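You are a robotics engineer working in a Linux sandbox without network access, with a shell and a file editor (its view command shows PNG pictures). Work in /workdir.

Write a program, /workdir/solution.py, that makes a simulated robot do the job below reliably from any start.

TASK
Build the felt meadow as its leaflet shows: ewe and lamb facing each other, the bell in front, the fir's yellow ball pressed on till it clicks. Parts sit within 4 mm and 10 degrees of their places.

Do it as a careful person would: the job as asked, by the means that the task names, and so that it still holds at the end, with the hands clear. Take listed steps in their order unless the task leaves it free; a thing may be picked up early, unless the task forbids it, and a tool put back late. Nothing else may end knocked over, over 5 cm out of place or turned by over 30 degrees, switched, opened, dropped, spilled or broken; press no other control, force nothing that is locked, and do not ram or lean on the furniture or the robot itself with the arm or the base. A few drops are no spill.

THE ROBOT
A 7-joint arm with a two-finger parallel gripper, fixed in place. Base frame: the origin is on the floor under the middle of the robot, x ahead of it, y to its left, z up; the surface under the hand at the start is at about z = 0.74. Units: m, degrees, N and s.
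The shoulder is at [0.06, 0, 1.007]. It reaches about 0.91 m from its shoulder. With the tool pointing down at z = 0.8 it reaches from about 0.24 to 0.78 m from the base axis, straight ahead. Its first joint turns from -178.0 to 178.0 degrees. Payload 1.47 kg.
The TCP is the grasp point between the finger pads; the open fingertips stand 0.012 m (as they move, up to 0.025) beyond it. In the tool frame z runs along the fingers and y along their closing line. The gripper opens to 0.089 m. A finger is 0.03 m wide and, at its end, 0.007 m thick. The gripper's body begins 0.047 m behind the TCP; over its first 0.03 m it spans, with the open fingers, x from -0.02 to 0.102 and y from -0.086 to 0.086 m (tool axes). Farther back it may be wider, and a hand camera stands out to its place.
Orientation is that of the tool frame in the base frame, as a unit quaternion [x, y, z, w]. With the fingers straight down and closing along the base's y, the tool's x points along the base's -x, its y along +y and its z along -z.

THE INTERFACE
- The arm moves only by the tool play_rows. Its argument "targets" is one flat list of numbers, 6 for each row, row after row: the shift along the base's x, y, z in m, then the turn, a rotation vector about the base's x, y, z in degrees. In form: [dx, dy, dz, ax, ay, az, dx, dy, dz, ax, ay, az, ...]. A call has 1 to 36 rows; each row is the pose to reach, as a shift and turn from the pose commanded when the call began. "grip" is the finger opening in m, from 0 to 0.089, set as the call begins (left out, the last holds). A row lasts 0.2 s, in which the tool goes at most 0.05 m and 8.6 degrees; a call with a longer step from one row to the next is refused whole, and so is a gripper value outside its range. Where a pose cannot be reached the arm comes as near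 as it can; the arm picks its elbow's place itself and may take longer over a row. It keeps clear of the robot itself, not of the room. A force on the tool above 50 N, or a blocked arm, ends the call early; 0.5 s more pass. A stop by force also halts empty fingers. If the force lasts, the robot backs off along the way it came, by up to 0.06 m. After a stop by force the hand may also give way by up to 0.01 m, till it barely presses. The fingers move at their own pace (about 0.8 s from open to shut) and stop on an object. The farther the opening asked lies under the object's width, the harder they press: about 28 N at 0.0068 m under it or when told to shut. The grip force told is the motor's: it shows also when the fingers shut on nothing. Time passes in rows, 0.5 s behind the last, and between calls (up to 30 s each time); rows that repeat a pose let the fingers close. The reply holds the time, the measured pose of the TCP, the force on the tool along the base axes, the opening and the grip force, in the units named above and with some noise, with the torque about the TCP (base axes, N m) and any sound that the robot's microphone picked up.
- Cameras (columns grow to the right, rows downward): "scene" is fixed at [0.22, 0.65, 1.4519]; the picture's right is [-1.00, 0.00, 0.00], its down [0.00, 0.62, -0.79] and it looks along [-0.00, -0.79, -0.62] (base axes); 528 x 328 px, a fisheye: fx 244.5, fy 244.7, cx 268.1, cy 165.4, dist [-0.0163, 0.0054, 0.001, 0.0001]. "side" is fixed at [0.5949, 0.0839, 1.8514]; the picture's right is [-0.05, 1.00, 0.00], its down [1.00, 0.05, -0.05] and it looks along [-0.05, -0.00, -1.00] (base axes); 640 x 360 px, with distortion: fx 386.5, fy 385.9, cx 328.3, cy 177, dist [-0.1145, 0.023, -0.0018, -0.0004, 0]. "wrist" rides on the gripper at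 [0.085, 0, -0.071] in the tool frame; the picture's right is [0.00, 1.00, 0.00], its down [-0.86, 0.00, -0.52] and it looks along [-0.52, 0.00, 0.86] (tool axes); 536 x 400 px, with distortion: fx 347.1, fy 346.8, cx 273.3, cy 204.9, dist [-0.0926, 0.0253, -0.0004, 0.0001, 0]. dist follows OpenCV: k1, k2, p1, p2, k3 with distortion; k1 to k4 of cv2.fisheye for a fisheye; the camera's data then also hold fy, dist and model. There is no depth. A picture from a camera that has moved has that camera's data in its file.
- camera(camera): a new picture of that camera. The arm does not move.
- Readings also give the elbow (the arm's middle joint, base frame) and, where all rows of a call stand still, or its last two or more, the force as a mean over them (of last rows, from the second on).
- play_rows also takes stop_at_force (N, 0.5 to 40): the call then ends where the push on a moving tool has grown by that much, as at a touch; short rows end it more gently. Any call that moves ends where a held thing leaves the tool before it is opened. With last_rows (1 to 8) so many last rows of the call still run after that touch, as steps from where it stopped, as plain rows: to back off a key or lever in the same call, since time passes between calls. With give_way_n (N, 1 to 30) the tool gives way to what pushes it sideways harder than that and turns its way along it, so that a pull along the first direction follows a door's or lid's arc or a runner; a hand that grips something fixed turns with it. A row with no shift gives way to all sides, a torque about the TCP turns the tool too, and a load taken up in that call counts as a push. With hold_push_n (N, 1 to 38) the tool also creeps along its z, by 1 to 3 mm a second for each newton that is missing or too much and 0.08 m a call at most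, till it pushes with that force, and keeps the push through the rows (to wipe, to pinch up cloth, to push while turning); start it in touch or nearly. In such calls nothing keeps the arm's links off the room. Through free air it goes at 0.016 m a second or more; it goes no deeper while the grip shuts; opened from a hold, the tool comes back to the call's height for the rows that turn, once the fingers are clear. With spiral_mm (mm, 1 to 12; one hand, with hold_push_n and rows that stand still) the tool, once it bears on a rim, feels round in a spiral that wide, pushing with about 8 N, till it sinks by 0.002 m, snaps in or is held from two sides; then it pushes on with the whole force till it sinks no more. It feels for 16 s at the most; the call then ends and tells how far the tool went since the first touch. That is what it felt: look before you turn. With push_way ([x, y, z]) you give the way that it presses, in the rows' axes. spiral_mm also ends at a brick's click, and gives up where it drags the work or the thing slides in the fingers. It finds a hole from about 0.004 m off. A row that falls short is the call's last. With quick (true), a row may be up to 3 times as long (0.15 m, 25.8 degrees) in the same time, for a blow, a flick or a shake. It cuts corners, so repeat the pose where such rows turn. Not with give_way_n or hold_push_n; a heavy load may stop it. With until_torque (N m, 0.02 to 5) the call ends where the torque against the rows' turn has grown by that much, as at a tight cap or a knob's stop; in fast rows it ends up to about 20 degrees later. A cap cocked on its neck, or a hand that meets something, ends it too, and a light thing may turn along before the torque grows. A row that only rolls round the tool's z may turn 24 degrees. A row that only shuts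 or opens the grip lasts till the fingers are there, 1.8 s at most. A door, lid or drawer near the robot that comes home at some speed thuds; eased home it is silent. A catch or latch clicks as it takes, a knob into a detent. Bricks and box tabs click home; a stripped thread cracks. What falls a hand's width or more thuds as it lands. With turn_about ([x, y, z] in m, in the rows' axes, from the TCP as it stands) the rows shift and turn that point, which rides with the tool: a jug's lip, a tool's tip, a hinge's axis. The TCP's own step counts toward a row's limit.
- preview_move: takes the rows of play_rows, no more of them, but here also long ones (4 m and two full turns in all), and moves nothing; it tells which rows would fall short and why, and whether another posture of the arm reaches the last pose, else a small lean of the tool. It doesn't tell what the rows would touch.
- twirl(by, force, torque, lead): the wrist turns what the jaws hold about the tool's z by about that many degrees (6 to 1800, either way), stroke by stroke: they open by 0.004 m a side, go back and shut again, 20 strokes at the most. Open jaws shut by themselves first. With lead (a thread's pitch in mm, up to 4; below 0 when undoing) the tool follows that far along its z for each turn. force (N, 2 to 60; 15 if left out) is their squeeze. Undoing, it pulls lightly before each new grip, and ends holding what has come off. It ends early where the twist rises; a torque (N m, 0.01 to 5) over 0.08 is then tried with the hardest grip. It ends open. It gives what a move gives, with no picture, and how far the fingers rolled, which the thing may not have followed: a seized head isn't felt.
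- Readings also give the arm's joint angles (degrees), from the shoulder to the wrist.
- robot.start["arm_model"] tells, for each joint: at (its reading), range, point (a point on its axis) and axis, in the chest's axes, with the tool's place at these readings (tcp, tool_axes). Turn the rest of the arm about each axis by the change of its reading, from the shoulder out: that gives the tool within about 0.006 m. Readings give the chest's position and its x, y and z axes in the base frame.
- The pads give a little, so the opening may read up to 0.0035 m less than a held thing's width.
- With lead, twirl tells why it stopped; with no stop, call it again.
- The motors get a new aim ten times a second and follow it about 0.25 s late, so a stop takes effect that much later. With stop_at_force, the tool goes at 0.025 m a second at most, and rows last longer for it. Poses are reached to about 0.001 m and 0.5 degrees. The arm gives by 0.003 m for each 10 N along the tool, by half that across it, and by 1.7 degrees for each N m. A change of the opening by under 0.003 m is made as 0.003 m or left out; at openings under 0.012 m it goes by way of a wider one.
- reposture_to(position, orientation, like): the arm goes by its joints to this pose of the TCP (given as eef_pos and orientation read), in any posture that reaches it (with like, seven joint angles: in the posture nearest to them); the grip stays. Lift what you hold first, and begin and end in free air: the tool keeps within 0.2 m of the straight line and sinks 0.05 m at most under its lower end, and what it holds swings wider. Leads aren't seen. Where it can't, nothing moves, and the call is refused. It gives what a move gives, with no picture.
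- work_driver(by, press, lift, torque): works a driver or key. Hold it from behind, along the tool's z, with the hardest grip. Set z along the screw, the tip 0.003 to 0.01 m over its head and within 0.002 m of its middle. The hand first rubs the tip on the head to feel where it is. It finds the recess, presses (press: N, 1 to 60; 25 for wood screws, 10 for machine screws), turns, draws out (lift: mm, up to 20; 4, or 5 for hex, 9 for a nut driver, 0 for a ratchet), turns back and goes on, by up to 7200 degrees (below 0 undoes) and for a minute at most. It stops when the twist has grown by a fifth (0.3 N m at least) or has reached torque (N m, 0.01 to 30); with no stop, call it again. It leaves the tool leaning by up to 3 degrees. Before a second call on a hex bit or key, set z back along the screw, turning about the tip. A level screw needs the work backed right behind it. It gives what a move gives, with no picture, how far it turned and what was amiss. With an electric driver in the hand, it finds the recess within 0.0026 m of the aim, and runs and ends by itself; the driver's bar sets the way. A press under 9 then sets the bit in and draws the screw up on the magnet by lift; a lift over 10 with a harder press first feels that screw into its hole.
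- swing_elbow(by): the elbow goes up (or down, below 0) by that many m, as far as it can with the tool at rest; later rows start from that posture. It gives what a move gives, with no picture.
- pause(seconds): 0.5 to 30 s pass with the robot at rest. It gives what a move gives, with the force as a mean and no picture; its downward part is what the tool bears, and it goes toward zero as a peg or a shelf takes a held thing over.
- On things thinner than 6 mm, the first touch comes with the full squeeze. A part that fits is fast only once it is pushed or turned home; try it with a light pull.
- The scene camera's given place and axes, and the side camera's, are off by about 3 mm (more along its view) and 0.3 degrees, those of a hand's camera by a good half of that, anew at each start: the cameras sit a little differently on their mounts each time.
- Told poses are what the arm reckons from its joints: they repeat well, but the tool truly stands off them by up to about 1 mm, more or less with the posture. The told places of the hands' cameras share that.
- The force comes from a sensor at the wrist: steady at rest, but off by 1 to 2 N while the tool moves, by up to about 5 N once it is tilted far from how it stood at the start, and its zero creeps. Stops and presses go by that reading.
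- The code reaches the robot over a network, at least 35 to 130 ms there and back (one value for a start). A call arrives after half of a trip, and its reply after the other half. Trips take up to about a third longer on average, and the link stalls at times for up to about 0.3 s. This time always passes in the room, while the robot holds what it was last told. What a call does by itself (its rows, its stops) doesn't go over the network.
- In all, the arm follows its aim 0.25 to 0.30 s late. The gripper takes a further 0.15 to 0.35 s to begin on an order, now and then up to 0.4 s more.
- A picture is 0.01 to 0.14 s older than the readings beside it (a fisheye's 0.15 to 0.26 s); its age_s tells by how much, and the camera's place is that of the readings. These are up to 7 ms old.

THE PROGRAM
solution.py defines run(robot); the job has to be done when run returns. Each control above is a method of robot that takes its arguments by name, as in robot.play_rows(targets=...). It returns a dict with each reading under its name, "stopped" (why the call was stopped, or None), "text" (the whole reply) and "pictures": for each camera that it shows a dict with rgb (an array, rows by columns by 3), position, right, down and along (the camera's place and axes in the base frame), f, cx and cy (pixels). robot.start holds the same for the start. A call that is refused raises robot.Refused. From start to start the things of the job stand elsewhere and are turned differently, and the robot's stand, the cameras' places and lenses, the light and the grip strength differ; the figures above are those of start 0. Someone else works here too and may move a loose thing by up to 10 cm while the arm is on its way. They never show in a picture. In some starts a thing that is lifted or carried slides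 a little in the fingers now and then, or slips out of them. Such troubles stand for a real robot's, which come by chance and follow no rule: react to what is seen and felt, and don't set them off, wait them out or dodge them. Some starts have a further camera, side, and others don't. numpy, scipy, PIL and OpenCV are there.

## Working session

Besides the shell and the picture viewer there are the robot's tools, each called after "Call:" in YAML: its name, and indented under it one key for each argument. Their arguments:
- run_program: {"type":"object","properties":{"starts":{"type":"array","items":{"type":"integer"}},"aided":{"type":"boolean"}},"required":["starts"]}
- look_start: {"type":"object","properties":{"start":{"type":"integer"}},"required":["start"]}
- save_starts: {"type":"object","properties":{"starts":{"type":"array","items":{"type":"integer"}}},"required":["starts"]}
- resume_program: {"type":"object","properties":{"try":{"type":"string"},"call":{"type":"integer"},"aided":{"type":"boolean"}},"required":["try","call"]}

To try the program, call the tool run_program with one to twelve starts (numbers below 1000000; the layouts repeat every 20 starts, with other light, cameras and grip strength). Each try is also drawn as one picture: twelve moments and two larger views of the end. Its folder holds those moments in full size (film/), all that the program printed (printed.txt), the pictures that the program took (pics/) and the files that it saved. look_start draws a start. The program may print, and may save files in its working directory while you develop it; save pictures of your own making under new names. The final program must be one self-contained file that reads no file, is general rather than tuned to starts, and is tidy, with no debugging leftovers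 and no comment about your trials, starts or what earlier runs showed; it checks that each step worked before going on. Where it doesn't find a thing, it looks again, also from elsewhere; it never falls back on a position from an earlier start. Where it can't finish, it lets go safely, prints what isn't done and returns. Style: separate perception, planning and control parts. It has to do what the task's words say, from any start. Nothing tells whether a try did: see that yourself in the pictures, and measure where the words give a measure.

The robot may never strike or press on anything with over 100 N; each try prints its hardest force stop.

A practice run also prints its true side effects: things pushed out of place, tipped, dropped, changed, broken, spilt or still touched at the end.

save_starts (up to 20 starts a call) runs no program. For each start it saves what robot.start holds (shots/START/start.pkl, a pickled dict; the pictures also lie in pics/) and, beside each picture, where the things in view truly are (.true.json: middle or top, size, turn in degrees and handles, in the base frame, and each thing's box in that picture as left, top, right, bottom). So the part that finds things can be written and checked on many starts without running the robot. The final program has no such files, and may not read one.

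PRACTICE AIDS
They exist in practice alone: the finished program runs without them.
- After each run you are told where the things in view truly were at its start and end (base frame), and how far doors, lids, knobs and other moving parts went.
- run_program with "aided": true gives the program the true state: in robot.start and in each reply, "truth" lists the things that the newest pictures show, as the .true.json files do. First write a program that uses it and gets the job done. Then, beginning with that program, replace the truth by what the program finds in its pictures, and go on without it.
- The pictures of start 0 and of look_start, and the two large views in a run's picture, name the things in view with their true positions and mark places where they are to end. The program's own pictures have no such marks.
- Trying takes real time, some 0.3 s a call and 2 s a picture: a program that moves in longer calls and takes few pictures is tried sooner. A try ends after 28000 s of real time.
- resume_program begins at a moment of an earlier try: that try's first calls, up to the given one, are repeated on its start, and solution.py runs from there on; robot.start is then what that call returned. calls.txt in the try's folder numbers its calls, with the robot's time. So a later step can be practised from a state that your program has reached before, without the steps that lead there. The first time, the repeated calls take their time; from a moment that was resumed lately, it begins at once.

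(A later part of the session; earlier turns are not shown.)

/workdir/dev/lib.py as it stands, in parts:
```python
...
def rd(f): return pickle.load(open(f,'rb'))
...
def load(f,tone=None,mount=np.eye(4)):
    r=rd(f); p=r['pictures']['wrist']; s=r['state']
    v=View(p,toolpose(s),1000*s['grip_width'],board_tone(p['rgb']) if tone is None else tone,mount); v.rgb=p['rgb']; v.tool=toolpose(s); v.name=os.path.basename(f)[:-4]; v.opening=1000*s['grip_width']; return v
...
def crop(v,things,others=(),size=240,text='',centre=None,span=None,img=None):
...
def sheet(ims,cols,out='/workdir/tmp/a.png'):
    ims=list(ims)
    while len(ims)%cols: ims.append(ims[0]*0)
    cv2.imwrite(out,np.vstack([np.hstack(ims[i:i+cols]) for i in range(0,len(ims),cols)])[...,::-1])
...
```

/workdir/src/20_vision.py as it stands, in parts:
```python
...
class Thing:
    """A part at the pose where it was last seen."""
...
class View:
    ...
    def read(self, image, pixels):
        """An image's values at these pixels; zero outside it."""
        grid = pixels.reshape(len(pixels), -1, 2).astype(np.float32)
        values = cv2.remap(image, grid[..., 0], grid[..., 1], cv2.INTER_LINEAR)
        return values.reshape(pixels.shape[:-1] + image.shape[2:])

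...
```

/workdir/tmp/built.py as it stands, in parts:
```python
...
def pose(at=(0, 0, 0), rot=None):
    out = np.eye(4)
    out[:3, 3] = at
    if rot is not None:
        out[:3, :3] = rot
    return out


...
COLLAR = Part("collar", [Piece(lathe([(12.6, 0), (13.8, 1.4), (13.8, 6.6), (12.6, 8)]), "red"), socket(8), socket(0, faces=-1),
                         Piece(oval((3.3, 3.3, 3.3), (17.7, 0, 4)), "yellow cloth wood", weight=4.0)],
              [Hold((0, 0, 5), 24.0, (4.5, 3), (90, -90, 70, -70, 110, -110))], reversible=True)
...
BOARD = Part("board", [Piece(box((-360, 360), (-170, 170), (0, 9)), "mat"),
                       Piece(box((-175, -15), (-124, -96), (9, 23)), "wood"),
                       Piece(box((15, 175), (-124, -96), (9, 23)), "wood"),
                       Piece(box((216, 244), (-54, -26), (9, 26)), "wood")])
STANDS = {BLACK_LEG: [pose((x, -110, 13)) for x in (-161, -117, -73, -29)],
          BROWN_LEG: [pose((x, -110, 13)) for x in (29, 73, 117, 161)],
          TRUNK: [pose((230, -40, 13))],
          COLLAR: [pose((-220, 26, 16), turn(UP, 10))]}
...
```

```bash
cd /workdir; cat src/30_plan.py dev/lib.py dev/armv1.py dev/ds.py
```

```text
# ---------------------------------------------------------------------------------------------
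# Planning: grasps, views and paths that the arm reaches and that keep the hand off everything.
# ---------------------------------------------------------------------------------------------

SHOULDER = np.array([60.0, 0.0, 1007.0])
FINGERS_DOWN = np.diag([-1.0, 1.0, -1.0])


class Relief:
    """The heights of the things on the bench, on a grid in the board's frame."""
    CELL = 1.5
    CORNER = np.array([-660.0, -480.0])
    SHAPE = (860, 560)

    def __init__(self, board, ground=None):
        self.board, self.back = board, inverse(board.pose)
        self.heights = np.full(self.SHAPE, TABLE_TOP, np.float32) if ground is None else ground.copy()

    def cells(self, points):
        flat = (points @ np.float32(self.back[:2, :3].T) + np.float32(self.back[:2, 3] - self.CORNER)) / self.CELL + 0.5
        return tuple(np.moveaxis(np.clip(flat, 0, np.subtract(self.SHAPE, 1)).astype(np.int32), -1, 0))

    def height(self, points):
        return self.heights[self.cells(points)]

    def on_table(self, point):
        x, y, _ = carry(self.back, point)
        return -500 < x < 425 and -215 < y < 205

    def add(self, thing):
        for piece in thing.part.pieces:
            if piece.faces is None:
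                rows, columns = (np.arange(i.min(), i.max() + 1) for i in self.cells(carry(thing.pose, piece.corners)))
                cells = np.stack(np.meshgrid(rows, columns, indexing="ij"), -1).reshape(-1, 2)
                above = np.c_[cells * self.CELL + self.CORNER, np.full(len(cells), 500)]
                into = inverse(thing.pose) @ self.board.pose
                drops = piece.entry(carry(into, above), -into[:3, 2])
                index = tuple(cells.T)
                self.heights[index] = np.maximum(self.heights[index], self.board.pose[2, 3] + 500 - drops)
        return self


import pickle,glob,os,time,sys
_src=''.join(open(f).read() for f in sorted(glob.glob('/workdir/src/*.py')))
open('/workdir/tmp/built.py','w').write(_src); sys.path.insert(0,'/workdir/tmp')
exec(compile(_src,'/workdir/tmp/built.py','exec'))
np.set_printoptions(precision=2,suppress=True,linewidth=170)
def rd(f): return pickle.load(open(f,'rb'))
def toolpose(s): return pose(1000*np.array(s['eef_pos']),Rotation.from_quat(s['orientation']).as_matrix())
def load(f,tone=None,mount=np.eye(4)):
    r=rd(f); p=r['pictures']['wrist']; s=r['state']
    v=View(p,toolpose(s),1000*s['grip_width'],board_tone(p['rgb']) if tone is None else tone,mount); v.rgb=p['rgb']; v.tool=toolpose(s); v.name=os.path.basename(f)[:-4]; v.opening=1000*s['grip_width']; return v
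PAL=dict(mat=(120,80,170),grass=(110,200,60),fir=(0,100,70),wood=(230,170,70),beige=(0,220,220),brown=(130,60,20),white=(255,255,255),dark=(60,60,60),red=(255,0,0),yellow=(255,255,0),cloth=(170,130,0),shade=(0,0,120))
def labels(v):
    im=sum(v._chances[n][...,None]/255*np.array(c) for n,c in PAL.items()); im[~v.clear]=im[~v.clear]*0.5+[100,0,60]; return im.astype(np.uint8)
def crop(v,things,others=(),size=240,text='',centre=None,span=None,img=None):
    t=things[0]; uv=v.pixels(carry(t.pose,t.part.corners)); m=(uv.max(0)+uv.min(0))/2 if centre is None else centre; sc=size/(span or (uv.max(0)-uv.min(0)).max()*1.15+14)
    im=cv2.warpAffine(v.rgb if img is None else img,np.array([[-sc,0,size/2+m[0]*sc],[0,-sc,size/2+m[1]*sc]]),(size,size),flags=cv2.INTER_CUBIC)
    for t in things:
        for p,P,n in outline(v,t,in_the_way(v,t,others)):
            for q in v.pixels(P): 
                x,y=np.round(size/2-(q-m)*sc).astype(int)
                if 0<=x<size and 0<=y<size: im[y:y+2,x:x+2]=(0,255,255)
    for k,l in enumerate(text.split('\n')): cv2.putText(im,l,(2,12+13*k),0,0.42,(255,255,0),1)
    return im
def sheet(ims,cols,out='/workdir/tmp/a.png'):
    ims=list(ims)
    while len(ims)%cols: ims.append(ims[0]*0)
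    cv2.imwrite(out,np.vstack([np.hstack(ims[i:i+cols]) for i in range(0,len(ims),cols)])[...,::-1])
NAMES={'meadow slab':SLAB,'black leg':BLACK_LEG,'brown leg':BROWN_LEG,'ewe body':EWE,'lamb body':LAMB,'ewe head':EWE_HEAD,'lamb head':LAMB_HEAD,'bell collar':COLLAR,'tail pompom':POMPOM,'felt top ball':BALL,'largest fir tier':TIERS[0],'large fir tier':TIERS[1],'small fir tier':TIERS[2],'smallest fir tier':TIERS[3],'fir trunk':TRUNK}
SETS=(0,2,3,4,6,8,11,12,13,16,19)
def truth(i):
    T=rd(f'/workdir/data/{i}/things.pkl'); out={}
    for n,t in T.items():
        if n in NAMES:
            p=NAMES[n]; R=turn(UP,t['yaw']); c=(p.corners.min(0)+p.corners.max(0))/2; out[p]=Thing(p,pose(np.array(t['centre'])*1000-R@c,R)); out[p].true=t
    t=T['fir trunk']; RB=turn(UP,t['yaw']); o=np.array(t['centre'])*1000-RB@[230,-40,0]; o[2]=740; out[BOARD]=Thing(BOARD,pose(o,RB))
    return out
SHOULDER = np.array([60.0, 0.0, 1007.0])
FINGERS_DOWN = np.diag([-1.0, 1.0, -1.0])
CAMERA_IN_TOOL = np.array([85.0, 0.0, -71.0])
CAMERA_DIP = 58.85


def hand_turn(yaw, lean=0.0, roll=0.0):
    """The tool's orientation: the camera looks toward yaw, and more level the greater the lean."""
    return Rotation.from_euler("ZYX", [yaw, -lean, roll], degrees=True).as_matrix() @ FINGERS_DOWN


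def hand_angles(rot):
    return Rotation.from_matrix(rot @ FINGERS_DOWN).as_euler("ZYX", degrees=True) * [1, -1, 1]


def view_pose(target, yaw, dip, distance):
    rot = hand_turn(yaw, CAMERA_DIP - dip)
    along = turn(UP, yaw) @ [np.cos(np.radians(dip)), 0, -np.sin(np.radians(dip))]
    return pose(target - distance * along - rot @ CAMERA_IN_TOOL, rot)


class Arm:
    def __init__(self, robot):
        self.robot = robot
        self._read(robot.start)
        self.aim = self.pose

    def _read(self, reply):
        self.reply = reply
        self.pose = pose(1000 * np.array(reply["eef_pos"]), Rotation.from_quat(reply["orientation"]).as_matrix())

    def _rows(self, poses):
        return [float(x) for p in poses for x in (*(p[:3, 3] - self.aim[:3, 3]) / 1000,
                *Rotation.from_matrix(p[:3, :3] @ self.aim[:3, :3].T).as_rotvec(degrees=True))]

    def play(self, poses, **options):
        for first in range(0, len(poses), 36):
            part = poses[first:first + 36]
            self._read(self.robot.play_rows(targets=self._rows(part), **options))
            self.aim = part[-1]
            if self.reply["stopped"]:
                print('STOP', self.reply['text']); self.aim = self.pose
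                return
            if gap(self.aim,self.pose)>6 and len(part)>1 and part[-1] is part[-2]:
                print('SHORT', self.reply['text']); self.aim = self.pose
                return

    def path(self, start, goal, step=45.0, wrist=None):
        a, b = hand_angles(start[:3, :3]), hand_angles(goal[:3, :3])
        natural = heading(start[:3, 3] - SHOULDER) + 180 - (self.reply["joint angles"][6] if wrist is None else wrist)
        a[0] = natural + wrap(a[0] - natural)
        natural = heading(goal[:3, 3] - SHOULDER) + 180
        b[0] = natural + wrap(b[0] - natural)
        count = int(np.ceil(max(gap(start, goal) / step, (np.hypot(*(b - a)[:2]) + abs(b - a)[2]) / 8, 1)))
        return [pose(start[:3, 3] + (goal[:3, 3] - start[:3, 3]) * s, hand_turn(*(a + (b - a) * s)))
                for s in np.arange(1, count + 1) / count]

    def move(self, goal, step=45.0, rest=1, **options):
        self.play(self.path(self.aim, goal, step) + [goal] * rest, **options)

def stretch(P):
    z=P[:3,2]; f=P[:3,3]-247*z; o=f-SHOULDER; o=unit(o-z*(o@z)); return np.linalg.norm(f-76*o-SHOULDER)
import sys,pickle,time
np.set_printoptions(precision=1,suppress=True,linewidth=170)
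def run(robot):
    sys.stdout=open('log.txt','w')
    a=Arm(robot); things={}
    def note(r):
        for t in r.get('truth',[]) if isinstance(r.get('truth'),list) else r.get('truth',{}).get('things',[]): things[t['name']]=t
    note(robot.start)
    def shot(n):
        r=dict(robot.camera(camera='wrist')); r['state']=a.reply; note(r); pickle.dump(r,open(n+'.pkl','wb'))
        print(n,'t',a.reply['time'],'err',a.pose[:3,3]-a.aim[:3,3],'j',a.reply['joint angles'],'j7pred',round(wrap(heading(a.pose[:3,3]-SHOULDER)+180-hand_angles(a.pose[:3,:3])[0])),flush=True)
    def goto(P,z=960):
        h=max(z,P[2,3])
        if gap(P,a.aim)>1:
            if a.aim[2,3]<z-1: a.move(shifted(a.aim,[0,0,z-a.aim[2,3]]),rest=0)
            a.move(shifted(P,[0,0,h-P[2,3]]),rest=1 if h>P[2,3] else 2)
            if h>P[2,3]: a.move(P,step=25,rest=1)
    a.move(shifted(a.aim,[0,0,max(0,1100-a.aim[2,3])]),rest=0)
    goto(view_pose(SHOULDER*[1,1,0]+turn(UP,22)@[500,0,749],180+22,90,560)); shot('high')
    t=things.get('fir trunk')
    if t is None: print('no trunk',things.keys()); return
    by=t['yaw']; R=turn(UP,by); o=np.array(t['centre'])*1000-R@[230,-80,0]; o[2]=749
    B=lambda x,y: o+R@[x,y,0]
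    for i,x in enumerate((-280,0,260)):
        goto(view_pose(B(x,-30),by-90,90,380)); shot(f'sur{i}')
    s=np.array(things['meadow slab']['centre'])*1000; s[2]=772
    for i,(dy,dip,d) in enumerate(((-170,70,300),(-90,82,290),(-10,70,300))):
        goto(view_pose(s+R@[0,-10,0],by+dy,dip,d),z=940); shot(f'slab{i}')
    for n,k in (('ewe body','ewe'),('ewe head','ehead'),('lamb head','lhead'),('tail pompom','tail'),('bell collar','collar'),('lamb body','lamb'),('yellow ball','ball'),('small fir tier','tierS'),('smallest fir tier','tierXS')):
        c=[v for m,v in things.items() if m==n or (k=='ball' and 'ball' in m)]
        if not c and k=='ball': c=[dict(centre=B(305,-70)/1000+[0,0,0.008])]
        if not c and k=='tierS': c=[dict(centre=B(320,90)/1000+[0,0,0.008])]
        if not c: continue
        c=np.array(c[0]['centre'])*1000; b=R.T@(c-o); az=heading(c-SHOULDER)
        yaws=(az+180+70,az+180-40) if b[0]<0 else (by-10,by-70)
        for i,y in enumerate(yaws[:1] if k in('collar','tierS','tierXS') else yaws):
            dip=(62,78)[i] if np.linalg.norm((c-SHOULDER)[:2])<700 else (75,88)[i]
            if b[0]>0: dip=max(dip,75)
            for k2 in range(12):
                P=view_pose(c,y,dip,100)
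                zmin=865 if b[0]<0 else 925
                d=100+(zmin-P[2,3])/np.sin(np.radians(dip))
                P=view_pose(c,y,dip,d)
                if stretch(shifted(P,[0,0,max(0,935-P[2,3])]))<635: break
                dip=min(dip+4,100); y+=np.clip(wrap(az+180-y),-8,8)
            else: continue
            goto(view_pose(c,y,dip,d),z=zmin if i else 930); shot(f'{k}{i}')
    pickle.dump(things,open('things.pkl','wb'))
    sys.stdout.flush()
```

```bash
cd /workdir; cat tmp/t.txt | head -120; ls runs; ls data/0; cat tmp/v2.py tmp/v3.py
```

```text
--- 0 [0.566, 0.17, 0.761] -45.0 [0.314, 0.154, 0.024] base in slab [-0.28 -0.52]
  black leg      rel  -0.161  -0.150 z 0.030 r 0.389 size [0.011, 0.011, 0.052] yaw 0.0 tilt 0 
  black leg      rel  -0.117  -0.150 z 0.030 r 0.405 size [0.011, 0.011, 0.052] yaw 0.0 tilt 0 
  black leg      rel  -0.073  -0.151 z 0.030 r 0.424 size [0.011, 0.011, 0.052] yaw 0.0 tilt 0 
  black leg      rel  -0.029  -0.151 z 0.030 r 0.447 size [0.011, 0.011, 0.052] yaw 0.0 tilt 0 
  ewe body       rel  -0.310   0.076 z 0.036 r 0.597 size [0.09, 0.053, 0.072] yaw -158.0 tilt 0 
  ewe head       rel  -0.342  -0.025 z 0.014 r 0.499 size [0.044, 0.055, 0.028] yaw -119.0 tilt 0 
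  bell collar    rel  -0.221  -0.014 z 0.011 r 0.510 size [0.033, 0.024, 0.008] yaw 10.0 tilt 0 
  tail pompom    rel  -0.182  -0.095 z 0.008 r 0.436 size [0.018, 0.018, 0.015] yaw -68.0 tilt 0 
  brown leg      rel   0.029  -0.151 z 0.025 r 0.482 size [0.009, 0.009, 0.042] yaw 0.0 tilt 0 
  brown leg      rel   0.073  -0.151 z 0.025 r 0.511 size [0.009, 0.009, 0.042] yaw 0.0 tilt 0 
  brown leg      rel   0.117  -0.151 z 0.025 r 0.542 size [0.009, 0.009, 0.042] yaw 0.0 tilt 0 
  brown leg      rel   0.161  -0.151 z 0.025 r 0.575 size [0.009, 0.009, 0.042] yaw 0.0 tilt 0 
  lamb body      rel   0.371  -0.164 z 0.024 r 0.742 size [0.075, 0.04, 0.052] yaw -34.0 tilt 13 
  lamb head      rel  -0.368  -0.120 z 0.010 r 0.411 size [0.038, 0.051, 0.024] yaw 46.0 tilt 24 
  fir trunk      rel   0.230  -0.080 z 0.067 r 0.674 size [0.018, 0.018, 0.127] yaw 0.0 tilt 0 
--- 1 [0.566, 0.241, 0.761] -45.0 [0.314, 0.154, 0.024] base in slab [-0.23  -0.571]
  black leg      rel  -0.161  -0.151 z 0.030 r 0.426 size [0.011, 0.011, 0.052] yaw 0.0 tilt 0 
  black leg      rel  -0.117  -0.151 z 0.030 r 0.435 size [0.011, 0.011, 0.052] yaw 0.0 tilt 0 
  black leg      rel  -0.073  -0.151 z 0.030 r 0.448 size [0.011, 0.011, 0.052] yaw 0.0 tilt 0 
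  black leg      rel  -0.029  -0.151 z 0.030 r 0.466 size [0.011, 0.011, 0.052] yaw 0.0 tilt 0 
  ewe body       rel  -0.246   0.079 z 0.036 r 0.650 size [0.09, 0.053, 0.072] yaw 67.0 tilt 0 
  ewe head       rel  -0.343   0.039 z 0.014 r 0.620 size [0.044, 0.055, 0.028] yaw -134.0 tilt 0 
  bell collar    rel  -0.220  -0.015 z 0.011 r 0.556 size [0.033, 0.024, 0.008] yaw 10.0 tilt 0 
  tail pompom    rel  -0.197  -0.146 z 0.008 r 0.426 size [0.018, 0.018, 0.015] yaw -166.0 tilt 0 
  brown leg      rel   0.117  -0.151 z 0.025 r 0.544 size [0.009, 0.009, 0.042] yaw 0.0 tilt 0 
  brown leg      rel   0.161  -0.151 z 0.025 r 0.573 size [0.009, 0.009, 0.042] yaw 0.0 tilt 0 
  lamb body      rel   0.330  -0.190 z 0.026 r 0.677 size [0.075, 0.04, 0.052] yaw -23.0 tilt 0 
  lamb head      rel  -0.337  -0.132 z 0.012 r 0.452 size [0.038, 0.051, 0.024] yaw 1.0 tilt 0 
  fir trunk      rel   0.231  -0.081 z 0.067 r 0.672 size [0.018, 0.018, 0.127] yaw 0.0 tilt 0 
  largest fir tier rel   0.310  -0.006 z 0.010 r 0.781 size [0.058, 0.055, 0.02] yaw 0.0 tilt 0 
  large fir tier rel   0.100  -0.202 z 0.010 r 0.495 size [0.049, 0.047, 0.02] yaw -7.0 tilt 0 
--- 2 [0.53, 0.417, 0.761] -45.0 [0.314, 0.154, 0.024] base in slab [-0.08 -0.67]
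  black leg      rel  -0.161  -0.150 z 0.030 r 0.526 size [0.011, 0.011, 0.052] yaw 0.0 tilt 0 
  black leg      rel  -0.117  -0.150 z 0.030 r 0.521 size [0.011, 0.011, 0.052] yaw 0.0 tilt 0 
  black leg      rel  -0.073  -0.149 z 0.030 r 0.520 size [0.011, 0.011, 0.052] yaw 0.0 tilt 0 
  black leg      rel  -0.029  -0.149 z 0.030 r 0.523 size [0.011, 0.011, 0.052] yaw 0.0 tilt 0 
  ewe body       rel  -0.218   0.069 z 0.036 r 0.751 size [0.09, 0.053, 0.072] yaw -75.0 tilt 0 
  ewe head       rel  -0.380   0.042 z 0.011 r 0.772 size [0.044, 0.055, 0.028] yaw -176.0 tilt 62 
  bell collar    rel  -0.221  -0.014 z 0.011 r 0.670 size [0.033, 0.024, 0.008] yaw 10.0 tilt 0 
  tail pompom    rel  -0.172  -0.112 z 0.008 r 0.565 size [0.018, 0.018, 0.015] yaw -8.0 tilt 0 
  brown leg      rel   0.029  -0.149 z 0.025 r 0.532 size [0.009, 0.009, 0.042] yaw 0.0 tilt 0 
  brown leg      rel   0.073  -0.149 z 0.025 r 0.542 size [0.009, 0.009, 0.042] yaw 0.0 tilt 0 
  brown leg      rel   0.117  -0.149 z 0.025 r 0.556 size [0.009, 0.009, 0.042] yaw 0.0 tilt 0 
  brown leg      rel   0.161  -0.150 z 0.025 r 0.573 size [0.009, 0.009, 0.042] yaw 0.0 tilt 0 
  lamb body      rel   0.341  -0.157 z 0.026 r 0.663 size [0.075, 0.04, 0.052] yaw -56.0 tilt 0 
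  lamb head      rel  -0.231  -0.097 z 0.012 r 0.592 size [0.038, 0.051, 0.024] yaw -177.0 tilt 0 
  fir trunk      rel   0.230  -0.080 z 0.067 r 0.666 size [0.018, 0.018, 0.127] yaw 0.0 tilt 0 
--- 3 [0.456, 0.318, 0.761] 140.0 [0.314, 0.154, 0.024] base in slab [0.145 0.537]
  black leg      rel   0.194   0.161 z 0.030 r 0.379 size [0.011, 0.011, 0.052] yaw 175.0 tilt 0 
  black leg      rel   0.150   0.165 z 0.030 r 0.372 size [0.011, 0.011, 0.052] yaw 175.0 tilt 0 
  black leg      rel   0.106   0.169 z 0.030 r 0.370 size [0.011, 0.011, 0.052] yaw 175.0 tilt 0 
  black leg      rel   0.062   0.172 z 0.030 r 0.374 size [0.011, 0.011, 0.052] yaw 175.0 tilt 0 
  ewe body       rel   0.336  -0.091 z 0.036 r 0.656 size [0.09, 0.053, 0.072] yaw 1.0 tilt 0 
  ewe head       rel   0.399   0.047 z 0.010 r 0.551 size [0.044, 0.055, 0.028] yaw 116.0 tilt 51 
  bell collar    rel   0.241   0.021 z 0.011 r 0.525 size [0.033, 0.024, 0.008] yaw -175.0 tilt 0 
  tail pompom    rel   0.275   0.058 z 0.008 r 0.496 size [0.018, 0.018, 0.015] yaw 18.0 tilt 0 
  brown leg      rel   0.004   0.177 z 0.025 r 0.386 size [0.009, 0.009, 0.042] yaw 175.0 tilt 0 
  brown leg      rel  -0.040   0.181 z 0.025 r 0.401 size [0.009, 0.009, 0.042] yaw 175.0 tilt 0 
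  brown leg      rel  -0.084   0.185 z 0.025 r 0.419 size [0.009, 0.009, 0.042] yaw 175.0 tilt 0 
  brown leg      rel  -0.128   0.189 z 0.025 r 0.441 size [0.009, 0.009, 0.042] yaw 175.0 tilt 0 
  lamb body      rel  -0.287   0.227 z 0.026 r 0.532 size [0.075, 0.04, 0.052] yaw 20.0 tilt 0 
  lamb head      rel   0.372   0.140 z 0.012 r 0.457 size [0.038, 0.051, 0.024] yaw 178.0 tilt 0 
  fir trunk      rel  -0.202   0.126 z 0.067 r 0.538 size [0.018, 0.018, 0.127] yaw 175.0 tilt 0 
--- 4 [0.46, 0.276, 0.761] -45.0 [0.314, 0.154, 0.024] base in slab [-0.13 -0.52]
  black leg      rel  -0.161  -0.150 z 0.030 r 0.372 size [0.011, 0.011, 0.052] yaw 0.0 tilt 0 
  black leg      rel  -0.117  -0.150 z 0.030 r 0.371 size [0.011, 0.011, 0.052] yaw 0.0 tilt 0 
  black leg      rel  -0.073  -0.151 z 0.030 r 0.374 size [0.011, 0.011, 0.052] yaw 0.0 tilt 0 
  black leg      rel  -0.029  -0.151 z 0.030 r 0.383 size [0.011, 0.011, 0.052] yaw 0.0 tilt 0 
  ewe body       rel  -0.332   0.083 z 0.036 r 0.636 size [0.09, 0.053, 0.072] yaw 26.0 tilt 0 
  ewe head       rel  -0.380  -0.022 z 0.007 r 0.558 size [0.044, 0.055, 0.028] yaw 86.0 tilt 48 
  bell collar    rel  -0.221  -0.014 z 0.011 r 0.514 size [0.033, 0.024, 0.008] yaw 10.0 tilt 0 
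  tail pompom    rel  -0.182  -0.058 z 0.008 r 0.465 size [0.018, 0.018, 0.015] yaw 37.0 tilt 0 
  brown leg      rel   0.029  -0.151 z 0.025 r 0.403 size [0.009, 0.009, 0.042] yaw 0.0 tilt 0 
  brown leg      rel   0.073  -0.151 z 0.025 r 0.422 size [0.009, 0.009, 0.042] yaw 0.0 tilt 0 
  brown leg      rel   0.117  -0.151 z 0.025 r 0.445 size [0.009, 0.009, 0.042] yaw 0.0 tilt 0 
  brown leg      rel   0.161  -0.151 z 0.025 r 0.470 size [0.009, 0.009, 0.042] yaw 0.0 tilt 0 
  lamb body      rel   0.355  -0.198 z 0.026 r 0.582 size [0.075, 0.04, 0.052] yaw 111.0 tilt 0 
  lamb head      rel  -0.223  -0.134 z 0.012 r 0.397 size [0.038, 0.051, 0.024] yaw -15.0 tilt 0 
  fir trunk      rel   0.230  -0.080 z 0.067 r 0.569 size [0.018, 0.018, 0.127] yaw 0.0 tilt 0 
--- 5 [0.566, 0.311, 0.761] -45.0 [0.314, 0.154, 0.024] base in slab [-0.18 -0.62]
  black leg      rel  -0.161  -0.150 z 0.030 r 0.471 size [0.011, 0.011, 0.052] yaw 0.0 tilt 0 
  black leg      rel  -0.117  -0.150 z 0.030 r 0.474 size [0.011, 0.011, 0.052] yaw 0.0 tilt 0 
  black leg      rel  -0.074  -0.150 z 0.030 r 0.482 size [0.011, 0.011, 0.052] yaw 0.0 tilt 0 
  black leg      rel  -0.030  -0.150 z 0.030 r 0.494 size [0.011, 0.011, 0.052] yaw 0.0 tilt 0 
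  ewe body       rel  -0.296   0.087 z 0.036 r 0.717 size [0.09, 0.053, 0.072] yaw 92.0 tilt 0 
  ewe head       rel  -0.299  -0.025 z 0.014 r 0.607 size [0.044, 0.055, 0.028] yaw 151.0 tilt 0 
  bell collar    rel  -0.221  -0.014 z 0.011 r 0.607 size [0.033, 0.024, 0.008] yaw 10.0 tilt 0 
  tail pompom    rel  -0.241   0.070 z 0.008 r 0.693 size [0.018, 0.018, 0.015] yaw 67.0 tilt 0 
  brown leg      rel   0.028  -0.150 z 0.025 r 0.514 size [0.009, 0.009, 0.042] yaw 0.0 tilt 0 
  brown leg      rel   0.072  -0.150 z 0.025 r 0.534 size [0.009, 0.009, 0.042] yaw 0.0 tilt 0 
  brown leg      rel   0.116  -0.150 z 0.025 r 0.556 size [0.009, 0.009, 0.042] yaw 0.0 tilt 0 
  brown leg      rel   0.161  -0.151 z 0.025 r 0.580 size [0.009, 0.009, 0.042] yaw 0.0 tilt 0 
  lamb body      rel   0.249  -0.170 z 0.026 r 0.622 size [0.075, 0.04, 0.052] yaw 62.0 tilt 0 
  lamb head      rel  -0.274  -0.153 z 0.012 r 0.477 size [0.038, 0.051, 0.024] yaw 168.0 tilt 0 
  fir trunk      rel   0.230  -0.080 z 0.067 r 0.678 size [0.018, 0.018, 0.127] yaw 0.0 tilt 0 
--- 6 [0.495, 0.311, 0.761] -45.0 [0.314, 0.154, 0.024] base in slab [-0.13 -0.57]
  black leg      rel  -0.161  -0.150 z 0.030 r 0.421 size [0.011, 0.011, 0.052] yaw 0.0 tilt 0 
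  black leg      rel  -0.117  -0.150 z 0.030 r 0.420 size [0.011, 0.011, 0.052] yaw 0.0 tilt 0 
  black leg      rel  -0.074  -0.150 z 0.030 r 0.424 size [0.011, 0.011, 0.052] yaw 0.0 tilt 0 
  black leg      rel  -0.030  -0.150 z 0.030 r 0.432 size [0.011, 0.011, 0.052] yaw 0.0 tilt 0 
  ewe body       rel  -0.275   0.070 z 0.036 r 0.656 size [0.09, 0.053, 0.072] yaw 8.0 tilt 0 
  ewe head       rel  -0.339  -0.107 z 0.014 r 0.508 size [0.044, 0.055, 0.028] yaw 31.0 tilt 0 
  bell collar    rel  -0.221  -0.014 z 0.011 r 0.563 size [0.033, 0.024, 0.008] yaw 10.0 tilt 0 
  tail pompom    rel  -0.212  -0.068 z 0.008 r 0.509 size [0.018, 0.018, 0.015] yaw 49.0 tilt 0 
  brown leg      rel   0.028  -0.150 z 0.025 r 0.449 size [0.009, 0.009, 0.042] yaw 0.0 tilt 0 
  brown leg      rel   0.072  -0.150 z 0.025 r 0.466 size [0.009, 0.009, 0.042] yaw 0.0 tilt 0 
  brown leg      rel   0.117  -0.149 z 0.025 r 0.488 size [0.009, 0.009, 0.042] yaw 0.0 tilt 0 
  brown leg      rel   0.161  -0.150 z 0.025 r 0.511 size [0.009, 0.009, 0.042] yaw 0.0 tilt 0 
  lamb body      rel   0.321  -0.181 z 0.026 r 0.596 size [0.075, 0.04, 0.052] yaw -159.0 tilt 0 
  lamb head      rel  -0.377   0.062 z 0.008 r 0.678 size [0.038, 0.051, 0.024] yaw -27.0 tilt 17 
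  fir trunk      rel   0.230  -0.080 z 0.067 r 0.608 size [0.018, 0.018, 0.127] yaw 0.0 tilt 0 
--- 7 [0.566, 0.311, 0.761] -45.0 [0.314, 0.154, 0.024] base in slab [-0.18 -0.62]
  black leg      rel  -0.161  -0.150 z 0.030 r 0.471 size [0.011, 0.011, 0.052] yaw 0.0 tilt 0 
  black leg      rel  -0.117  -0.150 z 0.030 r 0.474 size [0.011, 0.011, 0.052] yaw 0.0 tilt 0 
  black leg      rel  -0.074  -0.150 z 0.030 r 0.482 size [0.011, 0.011, 0.052] yaw 0.0 tilt 0 
  black leg      rel  -0.030  -0.150 z 0.030 r 0.494 size [0.011, 0.011, 0.052] yaw 0.0 tilt 0 
  ewe body       rel  -0.338   0.068 z 0.036 r 0.706 size [0.09, 0.053, 0.072] yaw -122.0 tilt 0 
  ewe head       rel  -0.348  -0.091 z 0.014 r 0.556 size [0.044, 0.055, 0.028] yaw 5.0 tilt 0 
  bell collar    rel  -0.221  -0.014 z 0.011 r 0.607 size [0.033, 0.024, 0.008] yaw 10.0 tilt 0 
002_start9
003_start9
004_start9
005_start17
006_start9
007_start9
008_start9
009_start9
010_start9
011_start9
012_start9
013_start29
013_start49
013_start69
014_start49
014_start9
015_start13
015_start2
016_start0
016_start11
016_start12
016_start16
016_start19
016_start3
016_start4
016_start6
016_start8
ball0.pkl
ball1.pkl
calls.txt
collar0.pkl
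ehead0.pkl
ehead1.pkl
ewe0.pkl
ewe1.pkl
film
film.png
high.pkl
lamb0.pkl
lamb1.pkl
lhead0.pkl
lhead1.pkl
log.txt
pics
printed.txt
slab0.pkl
slab1.pkl
slab2.pkl
solution.py
sur0.pkl
sur1.pkl
sur2.pkl
tail0.pkl
tail1.pkl
things.pkl
tierS0.pkl
tierXS0.pkl
exec(open('dev/lib.py').read())
ims=[]; out={}
for i in SETS:
    tone=board_tone(rd(f'data/{i}/high.pkl')['pictures']['wrist']['rgb']); t=time.time()
    L=lambda n:load(f'data/{i}/{n}.pkl',tone); T=truth(i)
    hi=L('high'); S=[L(f'sur{k}') for k in range(3)]; C=[L(f'slab{k}') for k in range(3)]; t1=time.time()
    r=rectangle([hi],'mat',749)
    b=flat_thing(BOARD,S,[],740); s=flat_thing(SLAB,S,[],749); t2=time.time()
    s2,m=calibrate(s,C+S); 
    for v in S+C: v.remount(m)
    b=refine(b,S,[],(3,3,0.1,.01,.01,1),(3,2))
    e=lambda a,b:np.r_[a.pose[:3,3]-b.pose[:3,3],wrap(heading(a.pose[:3,0])-heading(b.pose[:3,0]))]
    print(i,np.round(r[1]),'board',e(b,T[BOARD]),'slab',e(s2,T[SLAB]),round(s2.tilt,2),'mount',m[:3,3],Rotation.from_matrix(m[:3,:3]).as_rotvec(degrees=True),round(match(s2,C,[]).score,2),np.round([t1-t,t2-t1,time.time()-t2],1))
    out[i]=dict(tone=tone,mount=m,board=b.pose,slab=s2.pose)
    if i in(6,11): ims+=[crop(C[0],[s2,b],size=600,span=420,centre=np.array([300,200])),crop(S[2],[s2,b],size=600,span=420,centre=np.array([268,200])),crop(S[0],[s2,b],size=600,span=420,centre=np.array([268,200]),img=labels(S[0]))]
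pickle.dump(out,open('tmp/cal.pkl','wb')); sheet(ims,3)
exec(open('dev/lib.py').read())
cal=rd('tmp/cal.pkl'); ims=[]; res={}
KEY={EWE:'ewe',LAMB:'lamb',EWE_HEAD:'ehead',LAMB_HEAD:'lhead',POMPOM:'tail',BALL:'ball',COLLAR:'collar'}
for i in SETS:
    c=cal[i]; L=lambda n:load(f'data/{i}/{n}.pkl',c['tone'],c['mount']); T=truth(i); t0=time.time()
    S=[L(f'sur{k}') for k in range(3)]+[L('slab1')]; b=Thing(BOARD,c['board']); s=Thing(SLAB,c['slab']); known=[b,s]; rel=Relief(b).add(b).add(s)
    line=f'{i}: '
    for p,stands in STANDS.items():
        for st in stands:
            t=refine(Thing(p,b.pose@st),S,known,(1,1,.3,2,2,5),(3,2,2),pivot=np.zeros(3)); m=match(t,S,known); known.append(t)
            line+=f'{p.name[:2]}{m.fill:.1f}/{m.edge:.1f} '
    print(line); line='   '
    for p in [EWE,LAMB,*TIERS,EWE_HEAD,LAMB_HEAD,BALL,POMPOM]:
        f=find(p,S,known,rel)
        if f is None: line+=f'{p.name} MISSING; '; continue
        t,m=f; known.append(t); e=np.linalg.norm((t.middle-T[p].middle)[:2]) if p in T else -1
        line+=f"{p.name[:6]} {m.score:.2f} e{e:.0f} t{t.tilt:.0f}; "
    print(line,round(time.time()-t0,1))
    res[i]=[(t.part.name,t.pose) for t in known]
pickle.dump(res,open('tmp/survey.pkl','wb'))
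```

View /workdir/start0/pics/000_side.png

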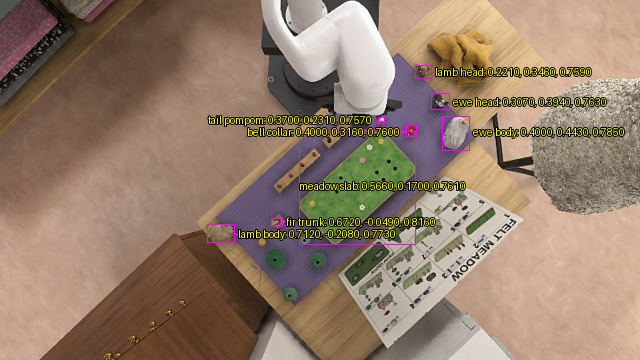

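View /workdir/start0/pics/000_scene.png

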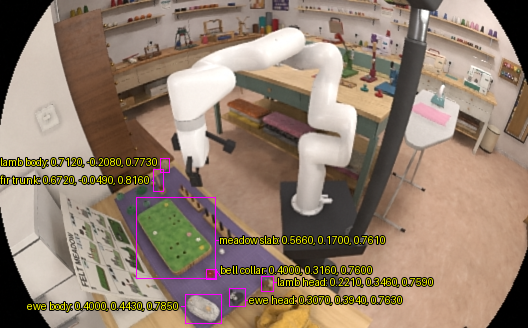

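```bash
cd /workdir; cat dev/exp.py | cut -c1-230; echo ------; tail -50 runs/014_start49/log.txt 2>/dev/null | cut -c1-200 || tail -50 runs/014_start49/printed.txt | cut -c1-200; ls runs/014_start49 | head -40
```

```text
def rz(a): return Rot.from_euler('z',a,degrees=True)
SL=np.array([0.4292,-0.0887,0]); SY=88.97
def slab(x,y,z=0): return SL+rz(SY).apply([x/1000,y/1000,0])+[0,0,z]
def tip(w):
    y=0.035465-(0.0888-w)/2; return 0.012+np.sqrt(0.055**2-y*y)-0.04204
def rep(a,tag):
    r=a.last; print(f"{tag:14s} t={r['time']:.1f} p={a.p*1000} ang={angles(a.R).round(1)} F={r['force']} T={r['wrist_torque']} w={r['grip_width']} gf={r['gripper_force']}", (r['stopped'] or '')[15:45])
    for l in r['text'].split('\n'):
        if not l.split(':')[0] in('time','eef_pos','orientation','force','wrist_torque','grip_width','gripper_force','joint angles','elbow','chest position','chest axes',"joints allow a turn about the tool's z of",'stops so far') 
def over(a,p,R,z=0.92,**kw):
    if a.p[2]<z-0.005: a.go([a.p[0],a.p[1],z])
    a.go([p[0],p[1],max(z,p[2])],R,**kw)
def pick(a,p,R,wopen,wshut=0,z=0.92,tag=''):
    over(a,p,R,z,grip=wopen); a.go(np.array(p)+[0,0,0.02],R); a.go(p,R,step=0.01,hold=1); rep(a,tag+' at')
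    a.grip(wshut); rep(a,tag+' shut')
    a.go(np.array(p)+[0,0,0.02],R,step=0.01,hold=1); rep(a,tag+' lift')
def lower(a,dz,step,n,tag):
    for i in range(n):
        a.rows([(a.p+[0,0,-dz],a.R)]*3); rep(a,tag)
        if a.last['force'][2]>step: break
def rep(a,tag):
    r=a.last; print(f"{tag:12s} t={r['time']:.0f} p={(a.p*1000).round(1)} ang={angles(a.R).round(1)} F={r.get('mean force',r['force'])} T={r['wrist_torque']} w={r['grip_width']} gf={r['gripper_force']}", (r['stopped'] or '')[15:45
    for l in r['text'].split('\n'):
        if not l.split(':')[0] in('time','eef_pos','orientation','force','mean force','wrist_torque','grip_width','gripper_force','joint angles','elbow','chest position','chest axes',"joints allow a turn about the tool's z of",'st
def settle(a,p,R):
    for i in range(4):
        if np.linalg.norm(a.p-p)<0.0004 and (a.R*R.inv()).magnitude()<0.006: break
        a.rows([(p,R)]*2)
def take(a,name,c,yaw,w,gy=0,z=0.94):
    R=down(yaw); p=np.array(c)/1000+[0,0,tip((gy or w)/1000)]
    over(a,p,R,z,grip=w/1000+0.016,hold=1); a.go(p+[0,0,0.03],R,step=0.03,hold=1); a.go(p,R,step=0.01,hold=2); settle(a,p,R)
    a.rows([(a.p,a.R)]*2,grip=gy/1000); rep(a,name+' shut')
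    a.go(p+[0,0,0.025],R,step=0.01,hold=1)
def put(a,name,c,yaw,w,depth,z=0.94,fmax=6,step=0.002,gy=0,release=True):
    # c: finger tip middle when the part just meets the rim
    R=down(yaw); p=np.array(c)/1000+[0,0,tip((gy or w)/1000)]
    over(a,p,R,z,hold=1); a.go(p+[0,0,0.02],R,step=0.03,hold=1); a.go(p+[0,0,0.002],R,step=0.008,hold=1); settle(a,p+[0,0,0.002],R); a.shot(name+'_over')
    n=0
    while p[2]-a.p[2]<depth/1000:
        a.rows([(a.p+[0,0,-step],a.R)]*2); n+=1; F=a.last['force']
        if F[2]>1.2 or abs(F[0])+abs(F[1])>2: rep(a,f'  d={(p[2]-a.p[2])*1000:.1f}')
        if F[2]>fmax: break
    rep(a,f'{name} d={(p[2]-a.p[2])*1000:.1f}'); a.shot(name+'_in')
    if F[2]>1: a.rows([(a.p+[0,0,F[2]*0.0003],a.R)]*2)
    if release:
        a.grip(w/1000+0.012); a.go(a.p+[0,0,0.03],step=0.015)
def take(a,name,c,yaw,w,gy=0,z=0.94):
    R=down(yaw); p=np.array(c)/1000+[0,0,tip((gy or w)/1000)]
    for k in range(2):
        over(a,p,R,z,grip=w/1000+0.016); a.go(p+[0,0,0.03],R,step=0.03); a.go(p,R,step=0.01,hold=1); settle(a,p,R)
        a.rows([(a.p,a.R)]*2,grip=gy/1000); rep(a,name+' shut'); off=a.p-p
        a.go(p+[0,0,0.025],R,step=0.01); a.go([p[0],p[1],z])
        if a.last['grip_width']>0.003: return
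def put(a,name,c,yaw,w,depth,z=0.94,fmax=3,step=0.002,gy=0,release=True,extra=2):
    R=down(yaw); p=np.array(c)/1000+[0,0,tip((gy or w)/1000)]
    over(a,p,R,z); a.go(p+[0,0,0.02],R,step=0.03); a.go(p+[0,0,0.002],R,step=0.008,hold=1); settle(a,p+[0,0,0.002],R); a.shot(name+'_over')
    d=lambda: (p[2]-a.p[2])*1000
    for k in range(3):
        a.go([a.p[0],a.p[1],p[2]-(depth+extra)/1000],a.R,step=step,stop_at_force=fmax); rep(a,f'{name} d={d():.1f}')
        if d()>depth-1.5 or not a.last['stopped']: break
        if d()<3 and k==0:
            a.rows([(a.p,a.R)]*3,hold_push_n=6,spiral_mm=3); rep(a,f'{name} spiral d={d():.1f}')
            if d()>depth-1.5: break
    a.shot(name+'_in')
    if release:
        a.grip(w/1000+0.012); a.go(a.p+[0,0,0.03],step=0.015); a.shot(name+'_out')
SL=np.array([0.4290,-0.0882,0])
def S(x,y,z): return slab(x,y,z/1000)*1000
------
 cmd [ 0.  0. -9.] err [ 0.   0.1 -0.4] [0. 0. 0.] [-20.8, -9.1, 13.4, 131.0, 2.4, 58.1, 10.9]
 cmd [  0.   0. -12.] err [ 0.2  0.  -0.4] [0. 0. 0.] [-20.7, -8.9, 13.4, 131.3, 2.3, 57.6, 11.0]
 cmd [  0.   0. -15.] err [0.  0.1 0.4] [0. 0. 0.] [-20.7, -8.7, 13.4, 131.5, 2.3, 57.2, 11.0]
 cmd [  0.   0. -18.] err [-0.2  0.   0.2] [0. 0. 0.] [-20.7, -8.5, 13.4, 131.9, 2.3, 56.6, 11.0]
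 cmd [0. 0. 0.] err [-0.2  0.1  0.2] [0. 0. 0.] [-20.6, -9.8, 13.1, 130.1, 2.5, 59.7, 10.8]
 cmd [ 0.  0. -3.] err [-0.2  0.1 -0.1] [0. 0. 0.] [-20.6, -9.6, 13.2, 130.4, 2.5, 59.2, 10.9]
 cmd [ 0.  0. -6.] err [-0.5  0.3 -0.1] [0. 0. 0.] [-20.6, -9.4, 13.2, 130.7, 2.4, 58.7, 10.9]
 cmd [ 0.  0. -9.] err [-0.2  0.2  0.2] [0. 0. 0.] [-20.6, -9.2, 13.2, 131.0, 2.4, 58.2, 10.9]
 cmd [  0.   0. -12.] err [-0.2  0.  -0.1] [0. 0. 0.] [-20.6, -9.0, 13.2, 131.3, 2.3, 57.7, 11.0]
 cmd [  0.   0. -15.] err [-0.2  0.3  0. ] [0. 0. 0.] [-20.6, -8.8, 13.2, 131.7, 2.3, 57.1, 11.0]
 cmd [  0.   0. -18.] err [-0.3  0.2  0.2] [0. 0. 0.] [-20.5, -8.6, 13.2, 132.0, 2.3, 56.6, 11.1]
 cmd [0. 0. 0.] err [-0.7  0.2  0.1] [0. 0. 0.] [-20.4, -9.9, 13.0, 130.2, 2.5, 59.7, 10.9]
 cmd [  0.   0. -10.] err [-0.7  0.2  0. ] [0. 0. 0.] [-20.4, -9.2, 13.0, 131.2, 2.4, 58.0, 11.0]
 cmd [  0.   0. -10.] err [-0.6  0.2  0.1] [0. 0. 0.] [-20.4, -9.2, 13.0, 131.2, 2.4, 58.0, 11.0]
 cmd [  0.   0. -10.] err [-0.6  0.2  0.1] [0. 0. 0.] [-20.4, -9.2, 13.0, 131.2, 2.4, 58.0, 11.0]
 cmd [  0.   0. -10.] err [-0.6  0.2  0.1] [0. 0. 0.] [-20.4, -9.2, 13.0, 131.2, 2.4, 58.0, 11.0]
 cmd [  0.3   0.  -10. ] err [ 0.1 -0.1  0.2] [0. 0. 0.] [-20.4, -9.0, 13.0, 131.0, 2.3, 58.0, 11.0]
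 cmd [  0.6   0.  -10. ] err [-0.3 -0.1  0.2] [0. 0. 0.] [-20.4, -9.0, 13.0, 131.0, 2.3, 58.0, 11.0]
 cmd [  0.9   0.  -10. ] err [-0.6 -0.1  0.2] [0. 0. 0.] [-20.4, -9.0, 13.0, 131.0, 2.3, 58.0, 11.0]
 cmd [  1.2   0.  -10. ] err [ 0.  -0.3  0. ] [0. 0. 0.] [-20.4, -8.8, 13.0, 130.8, 2.2, 58.0, 11.0]
 cmd [  1.5   0.  -10. ] err [-0.2 -0.3  0. ] [0. 0. 0.] [-20.4, -8.8, 13.0, 130.8, 2.3, 58.0, 11.0]
 cmd [  1.8   0.  -10. ] err [-0.5 -0.3  0. ] [0. 0. 0.] [-20.4, -8.8, 13.0, 130.8, 2.3, 58.0, 11.0]
 cmd [  1.5   0.  -10. ] err [-0.2 -0.3  0. ] [0. 0. 0.] [-20.4, -8.8, 13.0, 130.8, 2.3, 58.0, 11.0]
 cmd [  1.2   0.  -10. ] err [ 0.1 -0.3  0. ] [0. 0. 0.] [-20.4, -8.8, 13.0, 130.8, 2.3, 58.0, 11.0]
 cmd [  0.9   0.  -10. ] err [-0.6  0.   0.1] [0. 0. 0.] [-20.4, -9.0, 13.0, 131.0, 2.3, 58.0, 11.0]
 cmd [  0.6   0.  -10. ] err [-0.3  0.   0.1] [0. 0. 0.] [-20.4, -9.0, 13.0, 131.0, 2.3, 58.0, 11.0]
 cmd [  0.3   0.  -10. ] err [0.  0.  0.1] [0. 0. 0.] [-20.4, -9.0, 13.0, 131.0, 2.3, 58.0, 11.0]
 cmd [ -0.   0. -10.] err [0.3 0.  0.1] [0. 0. 0.] [-20.4, -9.0, 13.0, 131.0, 2.3, 58.0, 11.0]
 cmd [ -0.    0.3 -10. ] err [ 0.3 -0.3  0.1] [0. 0. 0.] [-20.4, -9.0, 13.0, 131.0, 2.3, 58.0, 11.0]
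 cmd [ -0.    0.6 -10. ] err [-0.6  0.7  0.2] [0. 0. 0.] [-20.3, -9.2, 13.1, 131.2, 2.4, 58.0, 11.1]
 cmd [ -0.    0.9 -10. ] err [-0.6  0.3  0.1] [0. 0. 0.] [-20.3, -9.2, 13.1, 131.2, 2.4, 58.0, 11.1]
 cmd [ -0.    1.2 -10. ] err [-0.6 -0.   0.2] [0. 0. 0.] [-20.3, -9.2, 13.1, 131.2, 2.4, 58.0, 11.1]
 cmd [ -0.    1.5 -10. ] err [-0.3  0.9  0.2] [0. 0. 0.] [-20.3, -9.2, 13.1, 131.2, 2.4, 58.0, 11.2]
 cmd [ -0.    1.8 -10. ] err [-0.4  0.5  0.1] [0. 0. 0.] [-20.3, -9.2, 13.1, 131.2, 2.4, 58.0, 11.2]
 cmd [ -0.    1.5 -10. ] err [-0.4  0.8  0.1] [0. 0. 0.] [-20.3, -9.2, 13.1, 131.2, 2.4, 58.0, 11.2]
 cmd [ -0.    1.2 -10. ] err [-0.6 -0.1  0. ] [0. 0. 0.] [-20.3, -9.2, 13.0, 131.2, 2.4, 58.0, 11.1]
 cmd [ -0.    0.9 -10. ] err [-0.5  0.3  0. ] [0. 0. 0.] [-20.3, -9.2, 13.1, 131.2, 2.4, 58.0, 11.1]
 cmd [ -0.    0.6 -10. ] err [-0.5  0.6  0. ] [0. 0. 0.] [-20.3, -9.2, 13.1, 131.2, 2.4, 58.0, 11.1]
 cmd [ -0.    0.3 -10. ] err [-0.5  0.9  0. ] [0. 0. 0.] [-20.3, -9.2, 13.1, 131.2, 2.4, 58.0, 11.1]
 cmd [ -0.  -0. -10.] err [ 0.4  0.  -0.1] [0. 0. 0.] [-20.4, -9.0, 13.0, 131.0, 2.3, 58.0, 11.0]
 cmd [  0.4   0.4 -13. ] err [-0.1  0.7  0.1] [0. 0. 0.] [-20.3, -8.8, 13.1, 131.3, 2.3, 57.5, 11.2]
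 cmd [  0.8   0.8 -16. ] err [-0.6  0.1  0.1] [0. 0. 0.] [-20.3, -8.6, 13.1, 131.6, 2.2, 57.0, 11.2]
 cmd [  1.2   1.2 -19. ] err [-0.5  0.9  0. ] [0. 0. 0.] [-20.2, -8.3, 13.2, 131.9, 2.2, 56.4, 11.4]
 cmd [  1.6   1.6 -22. ] err [ 0.1  0.1 -0.2] [0. 0. 0.] [-20.2, -7.9, 13.2, 132.0, 2.1, 55.9, 11.4]
 cmd [  2.   2. -25.] err [-0.4  0.8 -0.1] [0. 0. 0.] [-20.1, -7.7, 13.3, 132.3, 2.1, 55.4, 11.6]
 cmd [  1.6   1.6 -28. ] err [-0.1 -0.   0. ] [0. 0. 0.] [-20.2, -7.4, 13.2, 132.6, 2.0, 54.9, 11.5]
 cmd [  1.2   1.2 -31. ] err [0.4 0.5 0.1] [0. 0. 0.] [-20.2, -7.2, 13.2, 132.9, 1.9, 54.4, 11.6]
 cmd [  0.8   0.8 -34. ] err [-0.6  0.   0. ] [0. 0. 0.] [-20.2, -7.2, 13.1, 133.4, 1.9, 53.8, 11.4]
 cmd [  0.4   0.4 -37. ] err [-0.1  0.4  0. ] [0. 0. 0.] [-20.2, -6.9, 13.1, 133.7, 1.9, 53.3, 11.5]
 cmd [  0.   0. -40.] err [ 0.1 -0.2  0.2] [0. 0. 0.] [-20.2, -6.7, 13.1, 133.9, 1.8, 52.8, 11.4]
ball_done.pkl
ball_free.pkl
ball_pressed.pkl
ball_set.pkl
calls.txt
film
film.png
log.txt
pics
press00.pkl
press04.pkl
press08.pkl
press12.pkl
printed.txt
solution.py
trunk_in.pkl
trunk_out.pkl
trunk_over.pkl
```

```bash
cd /workdir; cat > tmp/c1.py <<'E'
exec(open('dev/lib.py').read())
cal=rd('tmp/cal.pkl'); ims=[]
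for i in (0,6,12):
    c=cal[i]; v=load(f'data/{i}/collar0.pkl',c['tone'],c['mount']); b=Thing(BOARD,c['board'])
    t=Thing(COLLAR,b.pose@STANDS[COLLAR][0]); ims.append(crop(v,[t],size=330,span=170))
sheet(ims,3)
E
python tmp/c1.py; grep -n "def " dev/base.py; sed -n 1,50p dev/base.py | cut -c1-200 | grep -n -A8 "def touch\|def down"
```

```text
4:def unit(v): v=np.asarray(v,float); return v/np.linalg.norm(v)
6:def down(yaw, lean=0, roll=0):
8:def angles(R):
11:def wrap(a): return (a+180)%360-180
13:    def __init__(s,robot):
15:    def take(s,r):
19:    def rows(s,poses,**kw):
23:    def go(s,p,R=None,step=0.045,hold=0,**kw):
41:    def shot(s,name,cam='wrist'):
45:    def view(s,target,yaw,elev,dist):
49:    def grip(s,w):
6:def down(yaw, lean=0, roll=0):
7-    return Rot.from_euler('ZYX',[yaw,-lean,roll],degrees=True)*RD
8-def angles(R):
9-    y,l,r=(R*RD.inv()).as_euler('ZYX',degrees=True); return np.array([y,-l,r])
10-CAM=np.array([0.085,0,-0.071])
11-def wrap(a): return (a+180)%360-180
12-class Arm:
13-    def __init__(s,robot):
14-        s.r=robot; s.take(robot.start); s.t0=time.time()
```

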